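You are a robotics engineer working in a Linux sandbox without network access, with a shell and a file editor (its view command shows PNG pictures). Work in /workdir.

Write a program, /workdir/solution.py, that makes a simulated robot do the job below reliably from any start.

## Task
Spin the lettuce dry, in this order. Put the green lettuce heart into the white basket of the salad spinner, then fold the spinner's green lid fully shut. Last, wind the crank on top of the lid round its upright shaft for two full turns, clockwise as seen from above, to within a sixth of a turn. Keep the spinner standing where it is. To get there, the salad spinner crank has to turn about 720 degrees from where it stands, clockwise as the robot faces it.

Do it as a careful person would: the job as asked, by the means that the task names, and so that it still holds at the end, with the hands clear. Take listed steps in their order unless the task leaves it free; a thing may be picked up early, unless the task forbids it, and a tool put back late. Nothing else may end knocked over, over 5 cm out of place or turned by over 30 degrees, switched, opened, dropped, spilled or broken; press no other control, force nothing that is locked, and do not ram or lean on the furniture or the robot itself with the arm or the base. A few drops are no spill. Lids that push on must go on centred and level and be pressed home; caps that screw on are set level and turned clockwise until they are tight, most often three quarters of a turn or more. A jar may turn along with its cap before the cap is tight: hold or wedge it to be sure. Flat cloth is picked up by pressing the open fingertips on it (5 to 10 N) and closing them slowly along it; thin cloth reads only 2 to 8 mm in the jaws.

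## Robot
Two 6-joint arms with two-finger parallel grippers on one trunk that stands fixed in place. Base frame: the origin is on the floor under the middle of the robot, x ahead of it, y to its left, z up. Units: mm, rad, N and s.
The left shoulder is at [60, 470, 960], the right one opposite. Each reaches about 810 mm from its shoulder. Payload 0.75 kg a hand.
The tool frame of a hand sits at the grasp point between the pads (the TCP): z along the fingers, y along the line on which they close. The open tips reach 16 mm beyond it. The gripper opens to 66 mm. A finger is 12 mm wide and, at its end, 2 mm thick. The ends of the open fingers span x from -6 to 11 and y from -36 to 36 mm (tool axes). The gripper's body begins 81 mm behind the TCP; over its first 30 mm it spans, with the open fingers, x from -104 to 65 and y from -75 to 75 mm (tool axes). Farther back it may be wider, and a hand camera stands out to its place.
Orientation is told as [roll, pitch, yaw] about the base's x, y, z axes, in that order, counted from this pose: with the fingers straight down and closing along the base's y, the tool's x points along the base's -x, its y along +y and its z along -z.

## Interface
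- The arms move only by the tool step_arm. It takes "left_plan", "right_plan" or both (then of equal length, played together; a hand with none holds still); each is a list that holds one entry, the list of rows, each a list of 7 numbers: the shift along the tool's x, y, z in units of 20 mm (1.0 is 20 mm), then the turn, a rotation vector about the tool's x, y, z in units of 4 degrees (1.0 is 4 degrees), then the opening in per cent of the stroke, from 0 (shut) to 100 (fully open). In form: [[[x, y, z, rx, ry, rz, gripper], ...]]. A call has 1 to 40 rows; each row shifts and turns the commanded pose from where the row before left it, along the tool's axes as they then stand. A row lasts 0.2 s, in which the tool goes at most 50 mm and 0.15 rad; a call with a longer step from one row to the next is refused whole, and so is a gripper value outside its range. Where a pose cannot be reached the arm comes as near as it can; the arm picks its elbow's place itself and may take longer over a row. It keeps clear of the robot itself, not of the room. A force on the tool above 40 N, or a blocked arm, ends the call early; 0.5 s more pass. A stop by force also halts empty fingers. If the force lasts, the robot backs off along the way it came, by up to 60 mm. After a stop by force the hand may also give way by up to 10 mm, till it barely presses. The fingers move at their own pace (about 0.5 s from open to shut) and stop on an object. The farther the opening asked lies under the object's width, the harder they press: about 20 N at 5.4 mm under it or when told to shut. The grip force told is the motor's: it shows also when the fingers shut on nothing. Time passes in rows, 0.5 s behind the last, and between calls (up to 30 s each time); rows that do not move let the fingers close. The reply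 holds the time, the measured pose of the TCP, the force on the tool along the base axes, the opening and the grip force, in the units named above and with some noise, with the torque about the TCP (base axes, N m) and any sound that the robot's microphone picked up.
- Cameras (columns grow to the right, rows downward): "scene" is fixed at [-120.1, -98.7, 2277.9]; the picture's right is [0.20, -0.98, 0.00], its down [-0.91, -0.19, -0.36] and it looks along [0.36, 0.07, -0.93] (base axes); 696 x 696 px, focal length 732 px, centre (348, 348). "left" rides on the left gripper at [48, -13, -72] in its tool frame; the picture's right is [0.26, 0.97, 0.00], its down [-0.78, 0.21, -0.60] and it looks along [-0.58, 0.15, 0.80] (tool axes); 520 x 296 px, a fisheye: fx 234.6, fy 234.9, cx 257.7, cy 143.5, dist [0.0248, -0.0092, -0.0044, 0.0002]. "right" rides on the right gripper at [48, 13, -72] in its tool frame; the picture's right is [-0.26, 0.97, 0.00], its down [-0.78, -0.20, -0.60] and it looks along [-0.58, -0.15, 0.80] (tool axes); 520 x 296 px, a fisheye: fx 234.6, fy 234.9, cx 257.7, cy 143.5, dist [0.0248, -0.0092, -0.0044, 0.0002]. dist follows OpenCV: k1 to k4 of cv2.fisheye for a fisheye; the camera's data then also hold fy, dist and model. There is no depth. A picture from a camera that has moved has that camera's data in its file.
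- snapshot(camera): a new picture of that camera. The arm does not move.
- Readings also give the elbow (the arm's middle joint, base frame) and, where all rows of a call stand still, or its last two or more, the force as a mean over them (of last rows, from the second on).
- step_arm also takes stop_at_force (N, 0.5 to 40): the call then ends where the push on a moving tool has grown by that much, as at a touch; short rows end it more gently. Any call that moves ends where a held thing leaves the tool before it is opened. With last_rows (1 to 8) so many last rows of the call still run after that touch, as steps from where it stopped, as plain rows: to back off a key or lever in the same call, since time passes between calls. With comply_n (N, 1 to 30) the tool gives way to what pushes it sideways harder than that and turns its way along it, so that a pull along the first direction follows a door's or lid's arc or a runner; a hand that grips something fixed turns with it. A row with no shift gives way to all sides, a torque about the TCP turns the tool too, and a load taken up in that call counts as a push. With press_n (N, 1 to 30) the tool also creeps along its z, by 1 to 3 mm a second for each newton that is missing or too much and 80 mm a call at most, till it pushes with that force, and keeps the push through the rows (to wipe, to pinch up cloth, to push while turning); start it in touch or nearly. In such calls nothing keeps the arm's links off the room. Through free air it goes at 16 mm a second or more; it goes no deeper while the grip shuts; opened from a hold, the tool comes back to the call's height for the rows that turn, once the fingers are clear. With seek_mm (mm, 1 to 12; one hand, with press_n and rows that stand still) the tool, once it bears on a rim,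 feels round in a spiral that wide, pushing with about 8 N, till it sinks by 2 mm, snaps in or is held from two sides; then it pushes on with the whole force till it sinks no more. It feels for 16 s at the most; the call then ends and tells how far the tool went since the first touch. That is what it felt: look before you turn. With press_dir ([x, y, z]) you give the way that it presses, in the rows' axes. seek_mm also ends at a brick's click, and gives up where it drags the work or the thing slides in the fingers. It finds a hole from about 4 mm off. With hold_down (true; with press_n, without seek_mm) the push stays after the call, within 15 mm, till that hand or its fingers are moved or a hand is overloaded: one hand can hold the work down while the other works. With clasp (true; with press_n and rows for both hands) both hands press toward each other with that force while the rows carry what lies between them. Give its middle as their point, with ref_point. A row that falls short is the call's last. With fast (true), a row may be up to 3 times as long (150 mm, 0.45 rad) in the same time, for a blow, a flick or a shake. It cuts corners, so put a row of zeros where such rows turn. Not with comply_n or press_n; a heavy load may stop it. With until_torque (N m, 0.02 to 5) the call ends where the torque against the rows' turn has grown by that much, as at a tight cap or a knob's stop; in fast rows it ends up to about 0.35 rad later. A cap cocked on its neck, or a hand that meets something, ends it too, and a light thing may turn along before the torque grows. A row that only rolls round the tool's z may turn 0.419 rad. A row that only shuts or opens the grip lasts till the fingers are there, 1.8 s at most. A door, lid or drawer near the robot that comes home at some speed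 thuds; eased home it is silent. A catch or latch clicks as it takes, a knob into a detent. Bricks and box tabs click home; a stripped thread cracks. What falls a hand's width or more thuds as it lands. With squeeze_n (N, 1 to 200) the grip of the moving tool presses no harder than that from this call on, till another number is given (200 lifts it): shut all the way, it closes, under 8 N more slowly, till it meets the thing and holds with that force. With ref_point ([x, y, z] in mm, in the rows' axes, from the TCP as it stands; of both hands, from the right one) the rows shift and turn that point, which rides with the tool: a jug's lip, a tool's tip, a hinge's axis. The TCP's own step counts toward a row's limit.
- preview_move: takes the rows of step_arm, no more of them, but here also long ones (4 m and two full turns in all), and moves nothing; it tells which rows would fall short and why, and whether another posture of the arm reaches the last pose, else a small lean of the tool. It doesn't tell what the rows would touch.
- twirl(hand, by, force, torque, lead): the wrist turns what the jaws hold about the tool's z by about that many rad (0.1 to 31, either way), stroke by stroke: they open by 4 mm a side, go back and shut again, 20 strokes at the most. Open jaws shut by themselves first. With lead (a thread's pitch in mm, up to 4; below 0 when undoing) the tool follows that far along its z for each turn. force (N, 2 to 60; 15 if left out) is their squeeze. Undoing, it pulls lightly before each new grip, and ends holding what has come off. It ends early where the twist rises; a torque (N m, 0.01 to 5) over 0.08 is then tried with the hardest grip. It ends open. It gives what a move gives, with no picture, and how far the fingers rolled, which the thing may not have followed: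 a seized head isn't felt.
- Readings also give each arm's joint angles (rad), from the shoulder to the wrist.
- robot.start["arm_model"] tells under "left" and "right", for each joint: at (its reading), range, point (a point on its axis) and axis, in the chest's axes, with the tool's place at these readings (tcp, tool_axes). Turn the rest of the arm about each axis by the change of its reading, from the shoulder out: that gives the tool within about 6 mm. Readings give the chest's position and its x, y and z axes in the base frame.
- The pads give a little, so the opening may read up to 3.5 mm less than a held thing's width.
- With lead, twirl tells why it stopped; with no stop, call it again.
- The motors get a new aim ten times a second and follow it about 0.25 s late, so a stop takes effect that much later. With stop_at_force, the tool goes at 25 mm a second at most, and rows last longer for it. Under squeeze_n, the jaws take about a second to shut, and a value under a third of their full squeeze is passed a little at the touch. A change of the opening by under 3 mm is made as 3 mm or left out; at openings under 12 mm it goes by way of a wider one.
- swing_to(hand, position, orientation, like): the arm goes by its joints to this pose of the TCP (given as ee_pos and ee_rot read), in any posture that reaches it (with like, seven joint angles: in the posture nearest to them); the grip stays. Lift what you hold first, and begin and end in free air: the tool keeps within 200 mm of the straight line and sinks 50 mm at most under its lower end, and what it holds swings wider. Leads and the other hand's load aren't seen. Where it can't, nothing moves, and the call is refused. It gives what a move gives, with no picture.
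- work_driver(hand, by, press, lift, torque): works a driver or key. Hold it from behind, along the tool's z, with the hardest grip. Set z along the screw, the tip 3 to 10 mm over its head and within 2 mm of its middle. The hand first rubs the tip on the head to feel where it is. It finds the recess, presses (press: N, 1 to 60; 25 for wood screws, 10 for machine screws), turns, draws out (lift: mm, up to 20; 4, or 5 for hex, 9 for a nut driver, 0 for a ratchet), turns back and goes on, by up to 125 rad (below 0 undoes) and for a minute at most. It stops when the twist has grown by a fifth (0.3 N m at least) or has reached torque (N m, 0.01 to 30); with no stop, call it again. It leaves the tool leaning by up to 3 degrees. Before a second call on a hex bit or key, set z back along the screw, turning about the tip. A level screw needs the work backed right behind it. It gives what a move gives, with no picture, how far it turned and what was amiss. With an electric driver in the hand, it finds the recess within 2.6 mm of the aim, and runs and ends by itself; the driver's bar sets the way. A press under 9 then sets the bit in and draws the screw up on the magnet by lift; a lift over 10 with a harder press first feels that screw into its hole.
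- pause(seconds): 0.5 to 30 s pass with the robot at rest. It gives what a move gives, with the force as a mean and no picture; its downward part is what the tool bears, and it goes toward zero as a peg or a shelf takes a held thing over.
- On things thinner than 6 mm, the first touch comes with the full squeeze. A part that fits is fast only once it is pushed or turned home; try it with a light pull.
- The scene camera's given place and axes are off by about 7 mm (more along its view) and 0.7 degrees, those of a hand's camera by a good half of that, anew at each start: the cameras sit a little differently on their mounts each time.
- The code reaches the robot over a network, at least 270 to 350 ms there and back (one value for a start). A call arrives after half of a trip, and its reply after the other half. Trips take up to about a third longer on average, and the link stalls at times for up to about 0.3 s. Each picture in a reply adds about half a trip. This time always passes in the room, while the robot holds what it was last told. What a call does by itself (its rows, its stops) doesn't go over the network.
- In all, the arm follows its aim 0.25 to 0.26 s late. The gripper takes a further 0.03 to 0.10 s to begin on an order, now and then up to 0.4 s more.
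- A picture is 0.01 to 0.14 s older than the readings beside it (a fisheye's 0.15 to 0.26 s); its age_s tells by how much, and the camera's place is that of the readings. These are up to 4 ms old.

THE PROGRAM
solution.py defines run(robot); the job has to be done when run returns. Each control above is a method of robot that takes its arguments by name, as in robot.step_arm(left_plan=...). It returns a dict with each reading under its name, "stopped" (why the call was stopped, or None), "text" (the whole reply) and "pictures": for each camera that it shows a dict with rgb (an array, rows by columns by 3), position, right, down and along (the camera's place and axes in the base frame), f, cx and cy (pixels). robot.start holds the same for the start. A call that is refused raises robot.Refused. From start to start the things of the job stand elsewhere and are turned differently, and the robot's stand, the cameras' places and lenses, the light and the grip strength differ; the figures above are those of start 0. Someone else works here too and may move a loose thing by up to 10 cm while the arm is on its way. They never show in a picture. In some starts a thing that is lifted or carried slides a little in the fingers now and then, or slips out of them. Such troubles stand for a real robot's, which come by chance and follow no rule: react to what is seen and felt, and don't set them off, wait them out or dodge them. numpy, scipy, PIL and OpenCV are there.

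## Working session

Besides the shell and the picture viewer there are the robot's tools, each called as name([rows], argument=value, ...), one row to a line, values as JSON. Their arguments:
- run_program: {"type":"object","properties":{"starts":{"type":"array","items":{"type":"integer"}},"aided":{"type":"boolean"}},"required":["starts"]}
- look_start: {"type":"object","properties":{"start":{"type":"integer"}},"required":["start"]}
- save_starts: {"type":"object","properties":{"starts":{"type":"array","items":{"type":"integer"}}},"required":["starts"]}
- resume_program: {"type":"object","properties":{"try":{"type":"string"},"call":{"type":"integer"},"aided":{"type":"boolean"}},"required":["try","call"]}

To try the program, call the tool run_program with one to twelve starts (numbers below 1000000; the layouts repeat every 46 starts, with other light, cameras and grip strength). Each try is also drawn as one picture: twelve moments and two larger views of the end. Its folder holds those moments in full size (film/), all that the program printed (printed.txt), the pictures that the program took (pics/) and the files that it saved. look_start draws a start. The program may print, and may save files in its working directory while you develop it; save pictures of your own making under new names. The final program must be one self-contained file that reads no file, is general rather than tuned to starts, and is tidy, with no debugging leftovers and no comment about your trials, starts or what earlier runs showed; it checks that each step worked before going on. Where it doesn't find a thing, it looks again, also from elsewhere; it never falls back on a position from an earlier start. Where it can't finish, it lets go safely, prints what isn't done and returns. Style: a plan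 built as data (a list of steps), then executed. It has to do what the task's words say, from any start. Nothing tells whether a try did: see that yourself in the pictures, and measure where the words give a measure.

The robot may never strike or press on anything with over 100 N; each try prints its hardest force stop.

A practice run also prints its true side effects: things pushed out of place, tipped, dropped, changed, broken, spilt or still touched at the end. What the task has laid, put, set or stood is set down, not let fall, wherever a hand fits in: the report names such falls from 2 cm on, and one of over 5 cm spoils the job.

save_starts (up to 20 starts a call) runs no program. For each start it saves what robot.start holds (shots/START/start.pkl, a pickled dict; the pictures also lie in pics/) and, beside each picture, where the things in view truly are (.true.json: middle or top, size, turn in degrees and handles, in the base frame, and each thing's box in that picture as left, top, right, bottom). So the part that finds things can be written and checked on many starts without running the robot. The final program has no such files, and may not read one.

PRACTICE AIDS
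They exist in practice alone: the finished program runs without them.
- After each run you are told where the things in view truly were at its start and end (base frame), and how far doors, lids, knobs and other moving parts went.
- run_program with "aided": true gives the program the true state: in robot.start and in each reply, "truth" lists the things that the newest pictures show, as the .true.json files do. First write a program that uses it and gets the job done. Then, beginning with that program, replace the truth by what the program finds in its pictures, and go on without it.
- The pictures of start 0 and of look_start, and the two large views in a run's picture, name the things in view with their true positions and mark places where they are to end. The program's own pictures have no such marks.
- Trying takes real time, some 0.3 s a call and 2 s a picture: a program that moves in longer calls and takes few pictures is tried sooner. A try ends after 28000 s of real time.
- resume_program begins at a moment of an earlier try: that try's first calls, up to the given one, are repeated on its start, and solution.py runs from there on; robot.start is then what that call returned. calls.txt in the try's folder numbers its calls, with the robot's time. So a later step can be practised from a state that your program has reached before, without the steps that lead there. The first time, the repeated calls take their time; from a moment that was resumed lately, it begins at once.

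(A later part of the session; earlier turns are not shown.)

View /tmp/a.png

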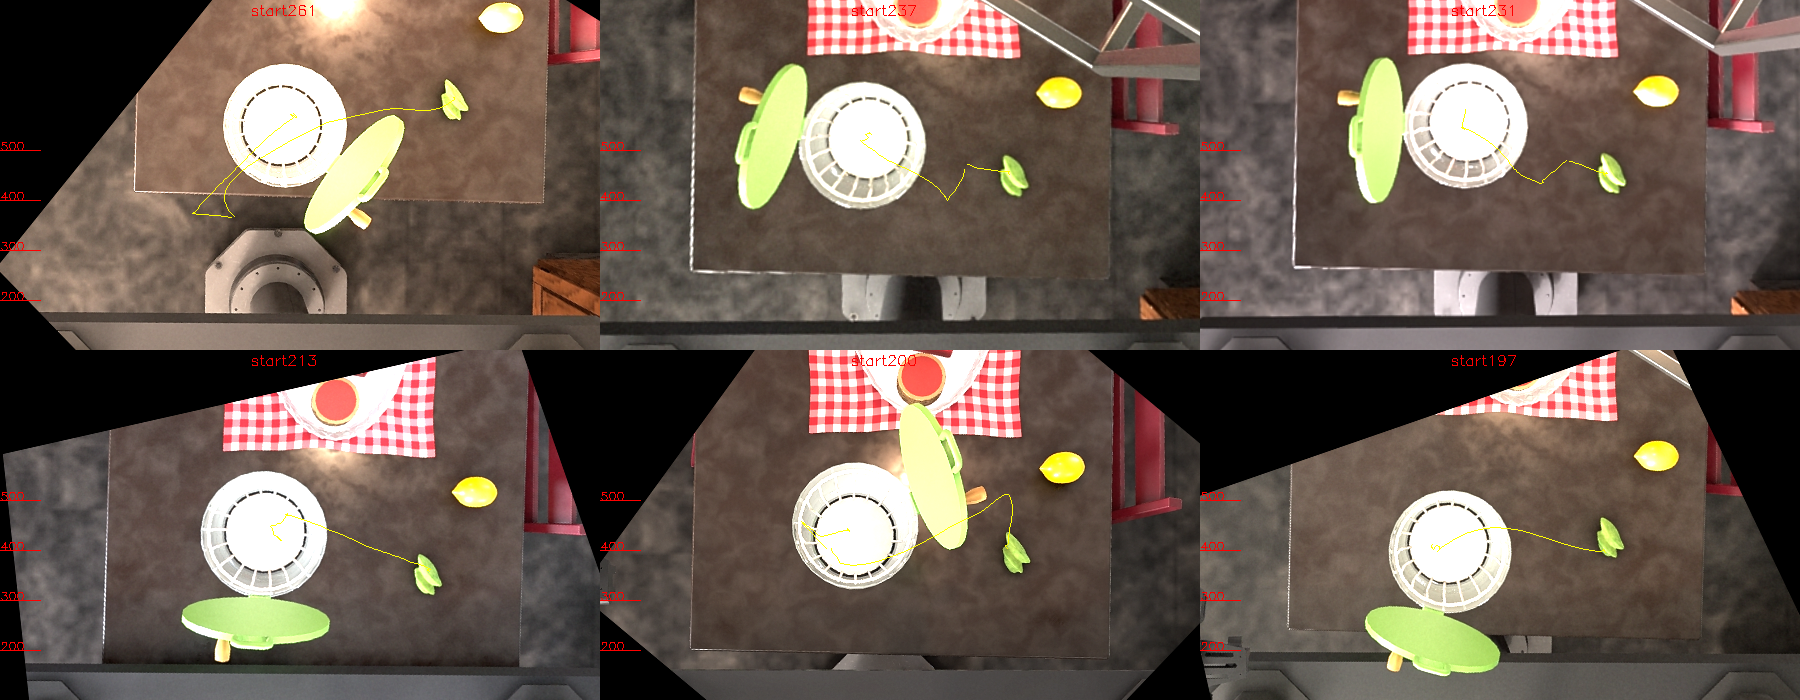

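```bash
cd /workdir; ls runs | tail -15; wc -l src/*.py; sed -n 95,125p runs/029_start231/moves.txt | cut -c1-260
```

```text
028_start230
028_start233
028_start235
028_start255
028_start298
029_start197
029_start200
029_start212
029_start213
029_start216
029_start219
029_start231
029_start237
029_start261
029_start276
  231 src/a_geometry.py
  368 src/b_vision.py
  230 src/c_arm.py
  236 src/d_choose.py
  540 src/e_job.py
 1605 total
95 t237.9 left step_arm n3 [504.3 123.4 992.6] miss [ 0.9 -1.2  3.9] F[22.8, -17.0, 5.1] gap 66.0 []
96 truth e heart [574.0, 64.0, 777.0]    | spinner [561.0, 78.0, 806.0] -2.0 0  | ner lid -0.0   [[557.0, -70.0, 866.0]] | r crank -205.1   [[516.0, 92.0, 923.0]] |  basket -615.2   
97 t246.6 left step_arm n34 [499.5 102.1 986.8] miss [-3.1  1.3 -5. ] F[-21.9, 19.7, -7.6] gap 66.0 []
98 truth e heart [574.0, 64.0, 777.0]    | spinner [561.0, 78.0, 806.0] -2.0 0  | ner lid -0.0   [[557.0, -70.0, 866.0]] | r crank -205.1   [[516.0, 92.0, 923.0]] |  basket -615.2   
99 t249.4 left step_arm n6 [506.3  93.5 954. ] miss [-1.8 -0.5 -3.7] F[6.0, -3.4, 6.9] gap 66.0 []
100 t250.8 left step_arm n3 [507.9  96.1 955.4] miss [-0.1  2.1 -2.3] F[-25.1, 18.7, -7.7] gap 66.0 []
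101 t253.3 left step_arm n8 [516.   90.  918.4] miss [ 1.3  1.6 -0.3] F[2.7, -2.3, 5.7] gap 66.0 []
102 t255.5 left step_arm n2 [515.4  90.7 915.1] miss [ 0.7  2.3 -3.6] F[-10.6, 7.6, -0.4] gap 54.3 []
103 t258.0 left step_arm n8 [568.6 121.5 915.9] miss [-2.7 -0.3 -2.8] F[-27.3, 15.0, -3.4] gap 54.5 []
104 truth e heart [546.0, 70.0, 777.0]    | spinner [561.0, 78.0, 806.0] -2.0 0  | ner lid -0.0   [[557.0, -70.0, 866.0]] | r crank -257.1   [[551.0, 119.0, 923.0]] |  basket -771.3   
105 t260.9 left step_arm n7 [605.8  99.1 915.5] miss [-1.8  0.8 -3.2] F[-9.3, 7.1, 2.0] gap 54.3 []
106 truth e heart [574.0, 76.0, 777.0]    | spinner [561.0, 78.0, 806.0] -2.0 0  | ner lid -0.0   [[557.0, -70.0, 866.0]] | r crank -308.2   [[593.0, 108.0, 923.0]] |  basket -924.7   
107 t263.8 left step_arm n7 [616.1  60.4 911.4] miss [-0.9  2.5 -7.3] F[-7.1, 7.1, 2.5] gap 54.5 []
108 truth e heart [560.0, 56.0, 777.0]    | spinner [561.0, 78.0, 806.0] -2.0 0  | ner lid -0.0   [[557.0, -70.0, 866.0]] | r crank -348.3   [[610.0, 79.0, 923.0]] |  basket -1044.9   
109 t266.9 left step_arm n7 [599.2  28.9 910.8] miss [ 2.9  7.  -7.9] F[-18.0, 18.3, -3.6] gap 54.5 []
110 truth e heart [547.0, 74.0, 777.0]    | spinner [561.0, 78.0, 806.0] -2.0 0  | ner lid -0.0   [[557.0, -70.0, 866.0]] | r crank -382.8   [[606.0, 49.0, 923.0]] |  basket -1148.3   
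111 t269.0 left step_arm n2 [596.1  23.9 911.9] miss [-0.1  2.  -6.8] F[12.8, -8.9, 3.3] gap 65.8 []
112 t271.5 left step_arm n8 [575.5  36.5 985.7] miss [-1.2 -1.  -3. ] F[20.5, -16.5, 0.0] gap 65.7 ['heard: click']
113 t273.0 left step_arm n3 [577.7  40.1 985.5] miss [ 0.9  2.6 -3.2] F[-4.2, 3.2, -8.3] gap 65.7 []
114 truth e heart [552.0, 81.0, 777.0]    | spinner [561.0, 78.0, 806.0] -2.0 0  | ner lid -0.0   [[556.0, -70.0, 866.0]] | r crank -394.3   [[601.0, 40.0, 923.0]] |  basket -1182.8   
115 t281.4 left step_arm n33 [563.4  65.6 972. ] miss [-1.9  0.3 -5. ] F[-20.1, 17.0, -5.8] gap 65.7 []
116 truth e heart [552.0, 81.0, 777.0]    | spinner [561.0, 78.0, 806.0] -2.0 0  | ner lid -0.0   [[556.0, -70.0, 866.0]] | r crank -394.3   [[601.0, 40.0, 923.0]] |  basket -1182.8   
117 t284.2 left step_arm n6 [579.2  50.1 942.3] miss [-2.3  0.1 -7.5] F[-21.9, 18.1, -3.0] gap 65.7 []
118 t285.6 left step_arm n3 [581.6  50.7 948. ] miss [ 0.1  0.7 -1.8] F[-24.4, 18.5, -4.6] gap 65.7 []
119 t288.1 left step_arm n8 [600.   36.3 917.1] miss [-1.1  2.  -1.6] F[-25.2, 20.8, -2.3] gap 65.7 []
120 t289.6 left step_arm n3 [600.9  33.5 917.9] miss [-0.2 -0.7 -0.8] F[-26.7, 22.2, -3.7] gap 65.7 []
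121 t291.3 left step_arm n2 [601.4  33.5 918.4] miss [ 0.3 -0.7 -0.3] F[-20.1, 17.2, -1.4] gap 56.7 []
122 t293.6 left step_arm n7 [547.8  13.7 920.2] miss [4.5 1.8 1.5] F[19.5, -14.8, -3.6] gap 56.9 []
123 truth e heart [573.0, 62.0, 777.0]    | spinner [561.0, 77.0, 806.0] -2.0 0  | ner lid -0.0   [[556.0, -71.0, 866.0]] | r crank -446.4   [[562.0, 19.0, 923.0]] |  basket -1339.2   
124 t296.5 left step_arm n7 [516.6  39.4 923.9] miss [5.4 0.3 5.1] F[17.9, -17.0, -1.8] gap 56.9 []
125 truth e heart [547.0, 64.0, 777.0]    | spinner [561.0, 77.0, 806.0] -2.0 0  | ner lid -0.0   [[556.0, -71.0, 866.0]] | r crank -490.3   [[527.0, 32.0, 923.0]] |  basket -1470.8   
```

```bash
cd /workdir; cat src/e_job.py
```

```text
from d_choose import *  # BUILD-DROP


# ---------------------------------------------------------------- the steps

LETTUCE_SQUEEZE, LID_SQUEEZE = 5.0, 10.0
# A ball that holds the spinner wherever it may stand.
OVER_TABLE = np.array([(450.0, 0.0, 700.0, 470.0)])
# From how many postures a hand first measures the spinner, and the clearance it wants in the basket.
POSTURES, ROOM_WANTED = 3, 15.0
# The lid's angles on its way down, and how far off that way a lid that jams keeps the hand.
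FOLD, JAMMED = np.radians(np.r_[94, 92, 89:7:-3, 6, 4.5]), 22.0
# The angles at which the hinge's friction may hold a lid that has been touched.
PART_OPEN = np.radians(np.arange(93, 54, -2))
# How far the aim lies under a hand that presses firmly, and how far a lid that is ajar holds the hand up.
FIRM_PRESS, AJAR = 11.0, 10.0
TURNS, TURNS_WITHIN, MOST_LOOKS = -4 * np.pi, np.radians(22), 24
# How far the hand trails its aim in winding, and the score of a knob that shows beyond doubt.
TRAIL, PLAIN = 10.0, 0.7


def lettuce_balls(middle, way):
    """The lettuce as three balls along a direction."""
    return np.c_[middle + np.outer([-1, 0, 1], way) * (LETTUCE_HALF - LETTUCE_R), [LETTUCE_R] * 3]


def held_balls(pose, lettuce):
    """The lettuce in the tool frame of a hand that has shut on it at this pose."""
    way = circle(1, 0, lettuce.heading) @ pose.axes * [1, 0, 1]
    return lettuce_balls((lettuce.middle - pose.tcp) @ pose.axes * [1, 0, 1], unit(way))


TAKEN_BALLS = lettuce_balls(TAKE_SHORT * UP, UP)


class Job:
    """What is known of the room and of the work so far, and the steps that act on it."""

    def __init__(self, robot):
        self.robot = robot
        self.arms = [Arm(robot, "left"), Arm(robot, "right")]
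        self.spinner = self.found_at = self.lettuce = self.picker = self.placer = None
        self.lettuce_is_in = self.lid_is_touched = self.lid_is_shut = False
        self.doubt = np.diag(np.r_[FOUND, ARM_DOUBT, ARM_DOUBT] ** 2)
        self.way_out = {}
        self.crank_start, self.wound = None, 0.0

    # -- helpers

    def other(self, arm):
        return self.arms[self.arms[0] is arm]

    def holder(self):
        return next((arm for arm in self.arms if len(arm.load)), None)

    def travel(self, arm, pose):
        arm.travel(pose, self.spinner, self.other(arm).bulk())

    def park(self, arm):
        if length(arm.target.tcp - arm.home.tcp) > 30:
            self.travel(arm, arm.home)

    def withdraw(self, arm):
        """Open the fingers, unless they carry the lettuce, and leave by the way that was noted."""
        if arm.side in self.way_out:
            opening, shift = self.way_out.pop(arm.side)
            if not len(arm.load):
                arm.grip(opening)
            arm.reach(arm.target.shifted(shift))

    def check_load(self, arm):
        if arm.gap < 12:
            raise Trouble("the lettuce is not in the fingers")

    def scene(self):
        return View(self.robot.snapshot(camera="scene")["pictures"]["scene"])

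    def table_views(self):
        """Views of the table: the scene camera's, then each free hand's from a few places."""
        yield self.scene()
        for x, y in ((400, 0), (400, 250), (620, 0), (620, 250), (400, 450)):
            for arm in self.arms[::-1]:
                if not len(arm.load):
                    middle = xyz(x, y * np.sign(arm.shoulder[1]), TABLE_Z)
                    balls = np.r_[self.other(arm).bulk(), NO_BALLS if self.spinner else OVER_TABLE]
                    points = middle + circle(150, 0, np.arange(12) * np.pi / 6)
                    view = choose_view(arm, self.spinner, points, 480, balls)
                    if np.isfinite(view.score):
                        arm.opening = STROKE
                        self.travel(arm, view.pose)
                        yield arm.look()
                        self.park(arm)

    def spinner_in(self, view):
        """The spinner as a view shows it, with the angle of its lid, or None."""
        fits = []
        for lid in np.r_[LID_OPEN, 0, PART_OPEN if self.lid_is_touched else []]:
            guess = search_spinner(view, lid)
            if self.spinner is not None:
                guess = replace(guess, yaw=guess.yaw if lid else self.spinner.yaw, crank=self.spinner.crank)
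            if isinstance(view, HandView):
                fit = fit_by_hand(view, guess, np.diag(np.r_[SEARCHED, ARM_DOUBT] ** 2))
            else:
                fit = fit_spinner(view, guess, np.diag(SEARCHED ** 2), 10)
            if fit.lid_share > 0.4 and (lid == 0 or fit.bowl_share > 0.45) and fit.count > 45:
                fits.append(fit)
        best = max(fits, key=lambda fit: fit.count, default=None)
        return best and replace(best.spinner, at=best.spinner.at * [1, 1, 0])

    def find_spinner(self):
        self.clear_hands()
        for view in self.table_views():
            spinner = self.spinner_in(view)
            if spinner:
                self.spinner, self.found_at = spinner, spinner.at
                self.doubt[:4] = self.doubt[:, :4] = 0
                self.unsettle(FOUND if spinner.lid else FOLDED)
                return
        raise Trouble("no spinner in sight")

    def unsettle(self, doubt):
        self.doubt[:4, :4] += np.diag(doubt ** 2)

    def observe(self, arm, least):
        """Take a picture by hand and learn from it where the spinner is and how the arms err (a Kalman filter).

        Gives the view, or None where fewer than the least points of the spinner's outline fit.
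        """
        own = np.r_[:4, 4 + len(ARM_DOUBT) * self.arms.index(arm) + np.arange(len(ARM_DOUBT))]
        block = np.ix_(own, own)
        self.doubt[own[4:], own[4:]] += ARM_DRIFT ** 2
        fit = fit_by_hand(arm.look(), self.spinner, self.doubt[block])
        print("  seen", arm.side, fit.change[:3].round(1), np.degrees(fit.change[3]).round(1), np.round(fit[2:5], 2), round(fit.surprise), "dq", np.degrees(fit.view.error[:6]).round(1), fit.view.error[6:9].round(1))  # DEV
        if fit.count < least or max(fit.lid_share, fit.bowl_share) < 0.45 or fit.surprise > 70:
            return None
        change = self.doubt[:, own] @ np.linalg.solve(self.doubt[block], fit.change)
        known = np.linalg.inv(self.doubt)
        known[block] += fit.information
        self.spinner, self.doubt = fit.spinner, np.linalg.inv(known)
        for each, part in zip(self.arms, np.split(change[4:], 2)):
            each.error = each.error + part
        return fit.view

    def measure_spinner(self, arm, near=None):
        """Look at the whole spinner with an empty hand's camera; the first time from several unlike postures."""
        arm.opening = STROKE
        for _ in range(max(1, POSTURES - len(arm.postures))):
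            spinner, angles = self.spinner, np.arange(16) * np.pi / 8
            points = spinner.lid_points(np.r_[circle(LID_R + 15, 0, angles), [[0, BAR_Y - 15, 0]] * 4])
            if spinner.lid:
                points = np.r_[points, spinner.body_points(circle(BOWL_R + 15, BOWL_TOP, angles))]
            else:
                points = np.r_[points, spinner.lid_points(circle(CRANK_R + 20, KNOB_TOP, angles))]
            choice = choose_view(arm, spinner, points, 380 if spinner.lid else 260, self.other(arm).bulk(), near,
                                 spinner.lid == 0, arm.postures if len(arm.postures) < POSTURES else ())
            self.travel(arm, best_of([choice], "a look at the spinner").pose)
            view = self.observe(arm, 60 if spinner.lid else 40)
            if view is None:
                raise Trouble("the spinner is not where it was seen")
            arm.postures.append(view.joints)
        return view

    def check_spinner(self, arm):
        """A last look from close by: takes up small errors, and notices a spinner that has been moved."""
        if self.observe(arm, 20) is None:
            fit = fit_spinner(self.scene(), self.spinner, np.diag(SEARCHED ** 2), 20)
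            if fit.count < 45 or length(fit.change[:2]) > 30:
                raise Trouble("the spinner is not where it was seen")

    def watch_spinner(self):
        """Before a hand goes near it unseeing: notice a spinner that has been moved since it was found."""
        spinner = self.spinner_in(self.scene())
        if spinner and length(spinner.at - self.found_at) > 15:
            self.spinner = spinner
            raise Trouble("the spinner has been moved")

    def see_crank(self, view, least=0.45):
        """Find the knob and bring the count of the crank's turn up to date. Tells whether the knob showed."""
        angle, score = crank_angle(view, self.spinner)
        print("  crank", np.degrees(angle).round(), round(score, 2))  # DEV
        if score < least:
            return False
        self.spinner = replace(self.spinner, crank=angle)
        if self.crank_start is None:
            self.crank_start = angle
        self.wound += wrapped(angle - self.crank_start - self.wound)
        print("  wound", np.degrees(self.wound).round(), round(score, 2))  # DEV
        return True

    def measure_crank(self, arm):
        if not self.see_crank(self.measure_spinner(arm)):
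            raise Trouble("the crank's knob is not in sight")

    def in_basket(self, view):
        level = FLOOR_Z + LETTUCE_R
        return spot_lettuce(view, self.spinner, level, xyz(*self.spinner.at[:2], level), FLOOR_R + 10) is not None

    def pinch(self, arm, part, pose):
        """Go in from the stand-off and take hold of the lid's handle or of the knob.

        Where a fingertip lands on the lid itself, the hand tries again farther out. Gives how far from
        the pose the fingers have taken hold.
        """
        pinch = PINCHES[part]
        outward = self.spinner.lid_frame()[1] @ pinch.outward
        arm.reach(pose.back(28))
        self.way_out[arm.side] = pinch.come, -PINCH_STANDOFF * pose.axes[:, 2]
        for shift in np.outer([0, 4, 8], outward):
            arm.reach(pose.shifted(shift), 8)
            gap = arm.grip(0, LID_SQUEEZE)
            print("  pinch", gap, (arm.pose.tcp - pose.tcp).round(1))  # DEV
            if pinch.least < gap < pinch.most:
                break
            arm.grip(pinch.come)
            if gap <= pinch.least:
                break
        if arm.opening:
            raise Trouble(f"the fingers missed the {part}")
        del self.way_out[arm.side]
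        if pinch.fold:
            arm.grip(pinch.fold)
            return shift
        miss = arm.pose.tcp - arm.target.tcp
        arm.trim = arm.trim - miss / 2
        return shift + miss

    def ease_down(self, arm, opened, hold):
        """Take the lid along its arc till it is nearly shut. The hold gives the hand's pose for an angle."""
        for lids in np.array_split(FOLD[FOLD < opened], 6):
            if "click" in arm.heard:
                return
            arm.play([hold(lid) for lid in lids])
            miss = arm.target.tcp - arm.pose.tcp
            print("  fold", np.degrees(lids[-1]).round(), -miss.round(1), arm.gap)  # DEV
            if length(miss) > JAMMED:
                raise Trouble("the lid does not follow the hand")
            arm.trim = np.clip(0.5 * (arm.trim + miss), -25, 25)

    def press_home(self, arm, shut):
        """Push the lid down in small steps. Tells whether its catch clicks or the hand gets down to the shut height."""
        for press in range(0, 25, 4):
            if "click" in arm.heard or (press and arm.pose.tcp[2] > arm.target.tcp[2] + FIRM_PRESS):
                break
            arm.line(shut.shifted(-press * UP), 3)
            print("  shut", arm.heard, press, (arm.pose.tcp - shut.tcp).round(1), arm.gap)  # DEV
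        return "click" in arm.heard or arm.pose.tcp[2] < shut.tcp[2] + AJAR

    def let_go(self, arm, part):
        """Draw the opened fingers off the lid and feel that they are empty; if not, put it back and try beside."""
        held = arm.pose
        for aside in (0, 3, -3):
            arm.opening = PINCHES[part].go
            arm.play([held.shifted(aside * held.axes[:, 1])] * 3)
            arm.reach(arm.target.back(LET_GO_BACK))
            print("  let go", aside)  # DEV
            if arm.grip(0) < PINCHES[part].least:
                return
            arm.reach(held)
        arm.grip(PINCHES[part].go)
        raise Stuck("the lid hangs on the fingers")

    def lower(self, arm, pose, way_up):
        """Take the lettuce down to a pose, let go of it there and rise again."""
        self.way_out[arm.side] = RELEASE_GAP, way_up
        arm.reach(pose.shifted(0.3 * way_up))
        arm.reach(pose, 8)
        arm.load = NO_BALLS
        self.withdraw(arm)

    # -- steps

    def find_lettuce(self):
        if self.lettuce_is_in or self.holder():
            return
        if self.spinner.lid == 0:
            raise Trouble("the lid is shut before the lettuce is in")
        for view in self.table_views():
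            self.lettuce_is_in = self.in_basket(view)
            self.lettuce = spot_lettuce(view, self.spinner)
            if self.lettuce_is_in or self.lettuce:
                return
        raise Trouble("no lettuce in sight")

    def share_out(self):
        """Choose the hand that picks and the hand that sets down, and let them measure the spinner."""
        if self.lettuce_is_in:
            return
        self.picker = self.holder()
        if self.picker:
            load = self.picker.load
        else:
            pick = best_of([choose_pick(arm, self.spinner, self.lettuce, ()) for arm in self.arms], "the lettuce")
            self.picker, load = pick.arm, held_balls(pick.pose, self.lettuce)
        self.placer, helper = self.picker, self.other(self.picker)
        room = choose_set_down(self.picker, self.spinner, load, ()).detail[1]
        if room < ROOM_WANTED and choose_set_down(helper, self.spinner, TAKEN_BALLS, ()).detail[1] > room + 5:
            self.placer = helper
        print("  room", round(room), self.picker.side, self.placer.side)  # DEV
        if self.placer is helper or self.holder():
            self.measure_spinner(helper)
            self.park(helper)
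        if not self.holder():
            self.measure_spinner(self.picker)

    def pick_lettuce(self):
        if self.lettuce_is_in or self.holder():
            return
        arm = self.picker
        for height in [PICK_STANDOFF] * 4:
            grip = best_of([choose_pick(arm, self.spinner, self.lettuce, ())], "the lettuce").pose
            self.travel(arm, grip.back(height).shifted(20 * grip.axes[:, 0]))
            if self.follow_lettuce(arm, 160) < 20:
                break
        grip = best_of([choose_pick(arm, self.spinner, self.lettuce, ())], "the lettuce").pose
        self.way_out[arm.side] = STROKE, 60 * UP
        arm.reach(grip.back(45))
        before = self.lettuce.middle
        if self.follow_lettuce(arm, 60) > 20:
            raise Trouble("the lettuce has moved")
        grip = grip.shifted(self.lettuce.middle - before)
        self.way_out[arm.side] = STROKE, 50 * UP - 50 * grip.axes[:, 2]
        arm.reach(grip, 10)
        arm.grip(0, LETTUCE_SQUEEZE)
        self.check_load(arm)
        arm.load = held_balls(arm.pose, self.lettuce)
        self.withdraw(arm)
        self.check_load(arm)

    def follow_lettuce(self, arm, within):
        """Find the lettuce again under the hand. Gives how far it lies from where it was expected."""
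        seen = spot_lettuce(arm.look(), self.spinner, near=self.lettuce.middle, within=within)
        if seen is None:
            raise Trouble("the lettuce is not where it was seen")
        swing = abs(wrapped(2 * (seen.heading - self.lettuce.heading))) / 2
        moved = max(length(seen.middle - self.lettuce.middle), LETTUCE_HALF * swing)
        print("  lettuce", seen.middle.round(), np.degrees(seen.heading).round(), seen.size.round(), round(moved))  # DEV
        self.lettuce = seen
        return moved

    def hand_over(self):
        if self.lettuce_is_in or self.holder() is self.placer:
            return
        self.watch_spinner()
        giver, taker = self.picker, self.placer
        choice = best_of([choose_handover(giver, taker, self.spinner)], "handing over")
        self.travel(giver, choice.detail)
        self.check_load(giver)
        middle = giver.pose.carry(giver.load)[1, :3]
        taker.opening = STROKE

        def take(back):
            return Pose(middle, choice.pose.axes).back(TAKE_SHORT + back)

        taker.travel(take(TAKE_STANDOFF), self.spinner, giver.bulk() - [0, 0, 0, 25])
        for back in (TAKE_STANDOFF, 55):
            self.way_out[taker.side] = STROKE, -80 * choice.pose.axes[:, 2]
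            taker.reach(take(back))
            middle = held_middle(taker.look(), middle)
        taker.reach(take(0), 10)
        taker.grip(0, LETTUCE_SQUEEZE)
        if taker.gap < 12:
            raise Trouble("the second hand missed the lettuce")
        taker.load, giver.load = TAKEN_BALLS, NO_BALLS
        self.way_out[giver.side] = STROKE, -70 * choice.detail.axes[:, 2] + 15 * choice.pose.axes[:, 2]
        self.withdraw(giver)
        self.withdraw(taker)
        self.check_load(taker)
        giver.travel(giver.home, self.spinner, taker.bulk() - [0, 0, 0, 25])

    def set_lettuce_down(self):
        if self.lettuce_is_in:
            return
        self.watch_spinner()
        arm, planned = self.placer, self.spinner
        choice = best_of([choose_set_down(arm, planned, arm.load, self.other(arm).bulk())], "the basket")
        above, room = choice.detail
        if room < 0:
            raise Trouble("no room for the hand in the basket")
        self.travel(arm, above)
        arm.reach(above)
        self.check_load(arm)
        self.check_spinner(arm)
        self.lower(arm, choice.pose.shifted(self.spinner.at - planned.at), above.tcp - choice.pose.tcp)
        arm.opening = STROKE
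        floor = self.spinner.body_points(circle(FLOOR_R, FLOOR_Z, np.arange(12) * np.pi / 6))
        view = choose_view(arm, self.spinner, floor, 330, self.other(arm).bulk(), from_above=True)
        self.travel(arm, best_of([view], "a look into the basket").pose)
        self.lettuce_is_in = self.in_basket(arm.look())
        if not self.lettuce_is_in:
            raise Trouble("the lettuce does not show in the basket")

    def fold_lid(self):
        """Ease the lid down by its handle or by the knob, and press it until its catch clicks."""
        opened = self.spinner.lid
        if opened == 0 and (self.lid_is_shut or any("click" in arm.heard for arm in self.arms)):
            return
        choice = best_of([choose_lid_hold(arm, self.spinner, part) for arm in self.arms for part in PINCHES], "the lid")
        arm, (part, _) = choice.arm, choice.detail
        print("  lid", arm.side, part, round(choice.score))  # DEV
        self.park(self.other(arm))
        self.measure_spinner(arm, choice.pose)
        _, hold = best_of([choose_lid_hold(arm, self.spinner, part)], "the lid").detail
        arm.opening = PINCHES[part].come
        self.travel(arm, hold(self.spinner, opened).back(PINCH_STANDOFF))
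        self.check_spinner(arm)
        expected = self.spinner.knob()
        if part == "crank" and (not self.see_crank(arm.look()) or length(self.spinner.knob() - expected) > 12):
            raise Trouble("the crank's knob does not show where it was expected")
        self.lid_is_touched = True
        spinner = replace(self.spinner, at=self.spinner.at + self.pinch(arm, part, hold(self.spinner, opened)))
        arm.heard = ""
        try:
            if opened:
                self.ease_down(arm, opened, lambda lid: hold(spinner, lid))
            self.lid_is_shut = self.press_home(arm, hold(spinner, 0))
        finally:
            self.spinner = replace(self.spinner, lid=0.0)
            self.unsettle(FOLDED)
            self.let_go(arm, part)
        if not self.lid_is_shut:
            raise Trouble("the lid's catch has not taken")

    def wind_crank(self):
        arm = best_of([choose_winder(arm, self.spinner) for arm in self.arms], "the crank").arm
        self.park(self.other(arm))
        self.measure_crank(arm)
        for _ in range(MOST_LOOKS):
            if abs(TURNS - self.wound) < TURNS_WITHIN:
                return
            stroke = choose_stroke(arm, self.spinner, TURNS - self.wound, self.other(arm).bulk())
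            stroke = best_of([stroke], "the crank")
            above = stroke.pose.back(PINCH_STANDOFF)
            if arm.pose.apart(above) > 55:
                self.travel(arm, above)
                view = self.observe(arm, 20)
                if view is None:
                    self.check_spinner(arm)
                else:
                    self.see_crank(view, PLAIN)
            else:
                self.push_knob_round(arm, *stroke.detail)
                view = self.observe(arm, 20)
                if view is None or not self.see_crank(view, PLAIN):
                    self.measure_crank(arm)
        raise Trouble("the crank does not follow the hand")

    def push_knob_round(self, arm, by, flip):
        """One stroke. The fingers stand loosely round the knob, so that they cannot drag the spinner."""
        turned = np.linspace(0, by, int(abs(by) / 0.11) + 2)
        poses, start = knob_cage(arm, self.spinner, turned, flip), self.spinner.at
        gap = 34 + 34 * np.max(length(poses.axes[:, :2, 2]))
        lead = np.sign(by) * (gap / 2 - KNOB_R + TRAIL)
        arm.reach(poses.pick(0).back(40))
        self.way_out[arm.side] = STROKE, circle(-25, 70, bearing(arm, start))
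        arm.reach(poses.pick(0), 10)
        arm.grip(gap)
        self.wound += by / 2
        print("  stroke", np.degrees(by).round(), flip, round(gap))  # DEV
        for part in np.array_split(turned[1:], len(turned) // 9 + 1):
            poses = knob_cage(arm, self.spinner, part, flip, lead)
            arm.play([poses.pick(index) for index in range(len(part))])
            self.unsettle(WOUND)
            self.observe(arm, 15)
            if length(self.spinner.at - start) > 18:
                break
        self.withdraw(arm)

    def clear_hands(self):
        for arm in self.arms:
            self.park(arm)

    def back_off(self):
        """After trouble: leave what the hands are at, and forget a load that is no longer there."""
        for arm in self.arms:
            try:
                if len(arm.load) and arm.grip(0) < 12:
                    arm.load = NO_BALLS
                self.withdraw(arm)
            except Trouble as trouble:
                print(f"backing off: {trouble}")

    def give_up(self):
        """Lay the lettuce back where it was, if a hand still holds it, and take the hands clear."""
        arm = self.holder()
        try:
            if arm:
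                place = xyz(*self.lettuce.middle[:2], TABLE_Z)
                choice = choose_set_down(arm, self.spinner, arm.load, self.other(arm).bulk(), place)
                choice = best_of([choice], "the table")
                self.travel(arm, choice.detail[0])
                self.lower(arm, choice.pose, choice.detail[0].tcp - choice.pose.tcp)
            self.clear_hands()
        except Trouble as trouble:
            print(f"giving up: {trouble}")


# ---------------------------------------------------------------- the plan

Step = namedtuple("Step", "name act again_from")
LOOK = "find the spinner"
PLAN = [
    Step(LOOK, Job.find_spinner, LOOK),
    Step("find the lettuce", Job.find_lettuce, LOOK),
    Step("share out the work between the hands", Job.share_out, LOOK),
    Step("pick up the lettuce", Job.pick_lettuce, LOOK),
    Step("pass the lettuce to the hand that fits into the basket", Job.hand_over, LOOK),
    Step("set the lettuce down in the basket", Job.set_lettuce_down, LOOK),
    Step("fold the lid shut", Job.fold_lid, LOOK),
    Step("wind the crank two turns clockwise", Job.wind_crank, LOOK),
    Step("take the hands clear", Job.clear_hands, "take the hands clear"),
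]
TRIES = 6


def run(robot):
    job = Job(robot)
    names = [step.name for step in PLAN]
    failures = dict.fromkeys(names, 0)
    index = reached = 0
    while index < len(PLAN):
        step, reached = PLAN[index], max(index, reached)
        try:
            print("STEP", step.name)  # DEV
            step.act(job)
            index += 1
        except Stuck as stuck:
            print(f"{step.name}: {stuck}")
            break
        except (Trouble, robot.Refused, np.linalg.LinAlgError) as trouble:
            print(f"{step.name}: {trouble}")
            job.back_off()
            failures[step.name] += 1
            if failures[step.name] == TRIES:
                job.give_up()
                break
            index = names.index(step.again_from)
    if index < len(PLAN):
        print("Not done: " + "; ".join(names[reached:]))
    else:
        print("Done: the lettuce is in the basket, the lid is shut and the crank has made two turns.")
```

```bash
cd /workdir; for r in runs/02[2-9]_*; do n=$(grep -c "heard: click" $r/moves.txt 2>/dev/null); echo -n "$(basename $r):$n "; done; echo; grep -n "heard" runs/029_start231/moves.txt | cut -c1-200; sed -n 1,200p runs/029_start231/dev.txt | tail -60 | cut -c1-200
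```

```text
022_start148: 023_start148: 024_start147: 025_start147: 026_start186:1 026_start189:1 026_start195:1 026_start196:0 026_start199:1 026_start201:1 026_start206:1 026_start209:1 026_start210:1 026_start211:0 026_start217:1 026_start218:1 027_start184:1 027_start187:1 027_start193:1 027_start194:1 027_start198:1 027_start204:1 027_start205:1 027_start215:1 027_start241:1 027_start242:1 027_start252:1 027_start257:1 028_start185:1 028_start188:1 028_start191:1 028_start207:1 028_start208:1 028_start230:1 028_start233:1 028_start235:1 028_start255:1 028_start298:1 029_start197:1 029_start200:1 029_start212:1 029_start213:1 029_start216:1 029_start219:1 029_start231:2 029_start237:1 029_start261:1 029_start276:1 
69:69 t183.9 left step_arm n4 [614.2  66.4 922.8] miss [1.9 3.4 1.3] F[-26.0, 26.6, -2.3] gap 20.5 ['heard: click']
112:112 t271.5 left step_arm n8 [575.5  36.5 985.7] miss [-1.2 -1.  -3. ] F[20.5, -16.5, 0.0] gap 65.7 ['heard: click']
      lag -4.0 crank -204.5 h 53.0 [561.0, 78.0, 806.0] -2.0 est -1.0
  seen left [0.3 0.6 0. ] -0.1 [ 0.94  0.   46.  ] 0 dq [-0.2 -0.1  0.2 -0.4 -1.4  4. ] [ 0.1  1.4 -1. ]
      lag -4.0 crank -205.1 h 120.0 [561.0, 78.0, 806.0] -2.0 est -1.0
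  seen left [-0.   0.3 -0.1] 0.1 [ 0.95  0.   52.  ] 0 dq [-0.2 -0.   0.2 -0.4 -1.5  4. ] [ 0.1  1.4 -1. ]
  crank 153.0 0.96
  wound -207.0 0.96
      lag 1.0 crank -205.1 h 114.0 [561.0, 78.0, 806.0] -2.0 est -1.0
  seen left [ 0.5 -0.1  0. ] -0.0 [ 0.94  0.   50.  ] 0 dq [-0.2  0.   0.2 -0.4 -1.6  4. ] [ 0.3  1.3 -1.1]
  crank 156.0 0.76
  wound -204.0 0.76
  stroke -179.0 1 55
      lag -3.0 crank -257.1 h 43.0 [561.0, 78.0, 806.0] -2.0 est -1.0
  seen left [ 1.8 -0.7 -0. ] -0.2 [ 0.98  0.   49.  ] 1 dq [-0.3 -0.   0.2 -0.4 -1.5  4. ] [ 0.3  1.3 -1.2]
      lag -11.0 crank -308.2 h 43.0 [561.0, 78.0, 806.0] -2.0 est -1.0
  seen left [-0.  -0.1  0. ] -0.2 [ 0.84  0.   37.  ] 0 dq [-0.3  0.   0.2 -0.3 -1.6  4.1] [ 0.3  1.2 -1.1]
      lag -15.0 crank -348.3 h 39.0 [561.0, 78.0, 806.0] -2.0 est -2.0
  seen left [-0.  -0.1  0. ] -0.3 [ 0.94  0.   46.  ] 0 dq [-0.3  0.   0.2 -0.3 -1.6  4.1] [ 0.3  1.2 -1.1]
      lag -4.0 crank -382.8 h 38.0 [561.0, 78.0, 806.0] -2.0 est -2.0
  seen left [ 0.  -1.1 -0. ] -0.1 [ 0.82  0.   40.  ] 0 dq [-0.2  0.   0.2 -0.3 -1.6  4.1] [ 0.3  1.2 -1.1]
  ! 112 ['heard: click']
      lag -15.0 crank -394.3 h 113.0 [561.0, 78.0, 806.0] -2.0 est -2.0
  seen left [-0.2 -0.2  0. ] 0.1 [ 0.95  0.   79.  ] 0 dq [-0.2  0.1  0.2 -0.4 -1.6  4. ] [ 0.2  1.2 -1.1]
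  crank -33.0 0.9
  wound -393.0 0.9
      lag -2.0 crank -394.3 h 99.0 [561.0, 78.0, 806.0] -2.0 est -2.0
  seen left [ 0.4  0.3 -0. ] -0.0 [ 0.88  0.   53.  ] 0 dq [-0.3  0.1  0.2 -0.3 -1.6  4.1] [ 0.3  1.1 -1.1]
  crank -36.0 0.94
  wound -396.0 0.94
  stroke -163.0 -1 55
      lag -3.0 crank -446.4 h 48.0 [561.0, 77.0, 806.0] -2.0 est -2.0
  seen left [-0.4 -0.6  0. ] -0.1 [ 0.9  0.  46. ] 0 dq [-0.3  0.1  0.1 -0.3 -1.7  4.1] [ 0.3  1.1 -1.1]
      lag -6.0 crank -490.3 h 51.0 [561.0, 77.0, 806.0] -2.0 est -2.0
  seen left [ 0.1 -0.9  0. ] 0.4 [ 0.67  0.   33.  ] 0 dq [-0.2  0.   0.1 -0.2 -1.7  4. ] [ 0.4  1.1 -1.1]
      lag -6.0 crank -526.5 h 53.0 [561.0, 77.0, 806.0] -2.0 est -2.0
  seen left [-0.3  1.   0. ] -0.4 [ 0.88  0.   52.  ] 0 dq [-0.3  0.   0.1 -0.2 -1.7  4.1] [ 0.4  1.1 -1.2]
      lag -2.0 crank -561.4 h 53.0 [561.0, 77.0, 806.0] -2.0 est -2.0
  seen left [ 0.6 -0.1  0. ] -0.2 [ 0.94  0.   46.  ] 0 dq [-0.3  0.   0.1 -0.2 -1.7  4.1] [ 0.4  1.1 -1.2]
      lag -4.0 crank -563.5 h 119.0 [561.0, 77.0, 806.0] -2.0 est -2.0
  seen left [-0.1  0.5 -0.1] 0.1 [ 0.93  0.   54.  ] 1 dq [-0.3  0.1  0.1 -0.2 -1.8  4.1] [ 0.4  1.1 -1.2]
  crank 156.0 0.97
  wound -564.0 0.97
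      lag 1.0 crank -563.5 h 114.0 [561.0, 77.0, 806.0] -2.0 est -2.0
  seen left [ 0.  -0.2 -0. ] -0.0 [ 0.96  0.   52.  ] 0 dq [-0.3  0.2  0.1 -0.2 -1.9  4.1] [ 0.4  1.1 -1.2]
  crank 158.0 0.74
  wound -562.0 0.74
  stroke -158.0 1 54
      lag -2.0 crank -608.1 h 42.0 [561.0, 77.0, 806.0] -2.0 est -2.0
  seen left [ 0.9 -0.4 -0. ] -0.2 [ 1.  0. 46.] 0 dq [-0.3  0.1  0.1 -0.2 -1.9  4.1] [ 0.4  1.1 -1.2]
      lag -10.0 crank -658.9 h 42.0 [561.0, 77.0, 806.0] -2.0 est -2.0
  seen left [0.1 0.1 0. ] -0.2 [ 0.8  0.  36. ] 0 dq [-0.3  0.1  0.1 -0.2 -1.9  4.2] [ 0.4  1.1 -1.2]
      lag -13.0 crank -694.2 h 40.0 [561.0, 77.0, 806.0] -2.0 est -3.0
  seen left [ 0.2 -0.2  0. ] -0.3 [ 0.94  0.   45.  ] 0 dq [-0.3  0.1  0.1 -0.2 -1.9  4.2] [ 0.3  1.1 -1.2]
      lag -13.0 crank -726.3 h 40.0 [561.0, 77.0, 806.0] -2.0 est -3.0
  seen left [-0.7 -0.6 -0. ] -0.2 [ 0.97  0.   35.  ] 0 dq [-0.3  0.1  0.2 -0.2 -1.8  4.2] [ 0.4  1.1 -1.2]
      lag -13.0 crank -726.8 h 112.0 [561.0, 77.0, 806.0] -2.0 est -3.0
  seen left [-0.5  0.   0. ] 0.4 [ 0.95  0.   86.  ] 0 dq [-0.3  0.1  0.2 -0.3 -1.8  4.1] [ 0.4  1.1 -1.2]
  crank -4.0 0.91
  wound -724.0 0.91
STEP take the hands clear
Done: the lettuce is in the basket, the lid is shut and the crank has made two turns.
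```

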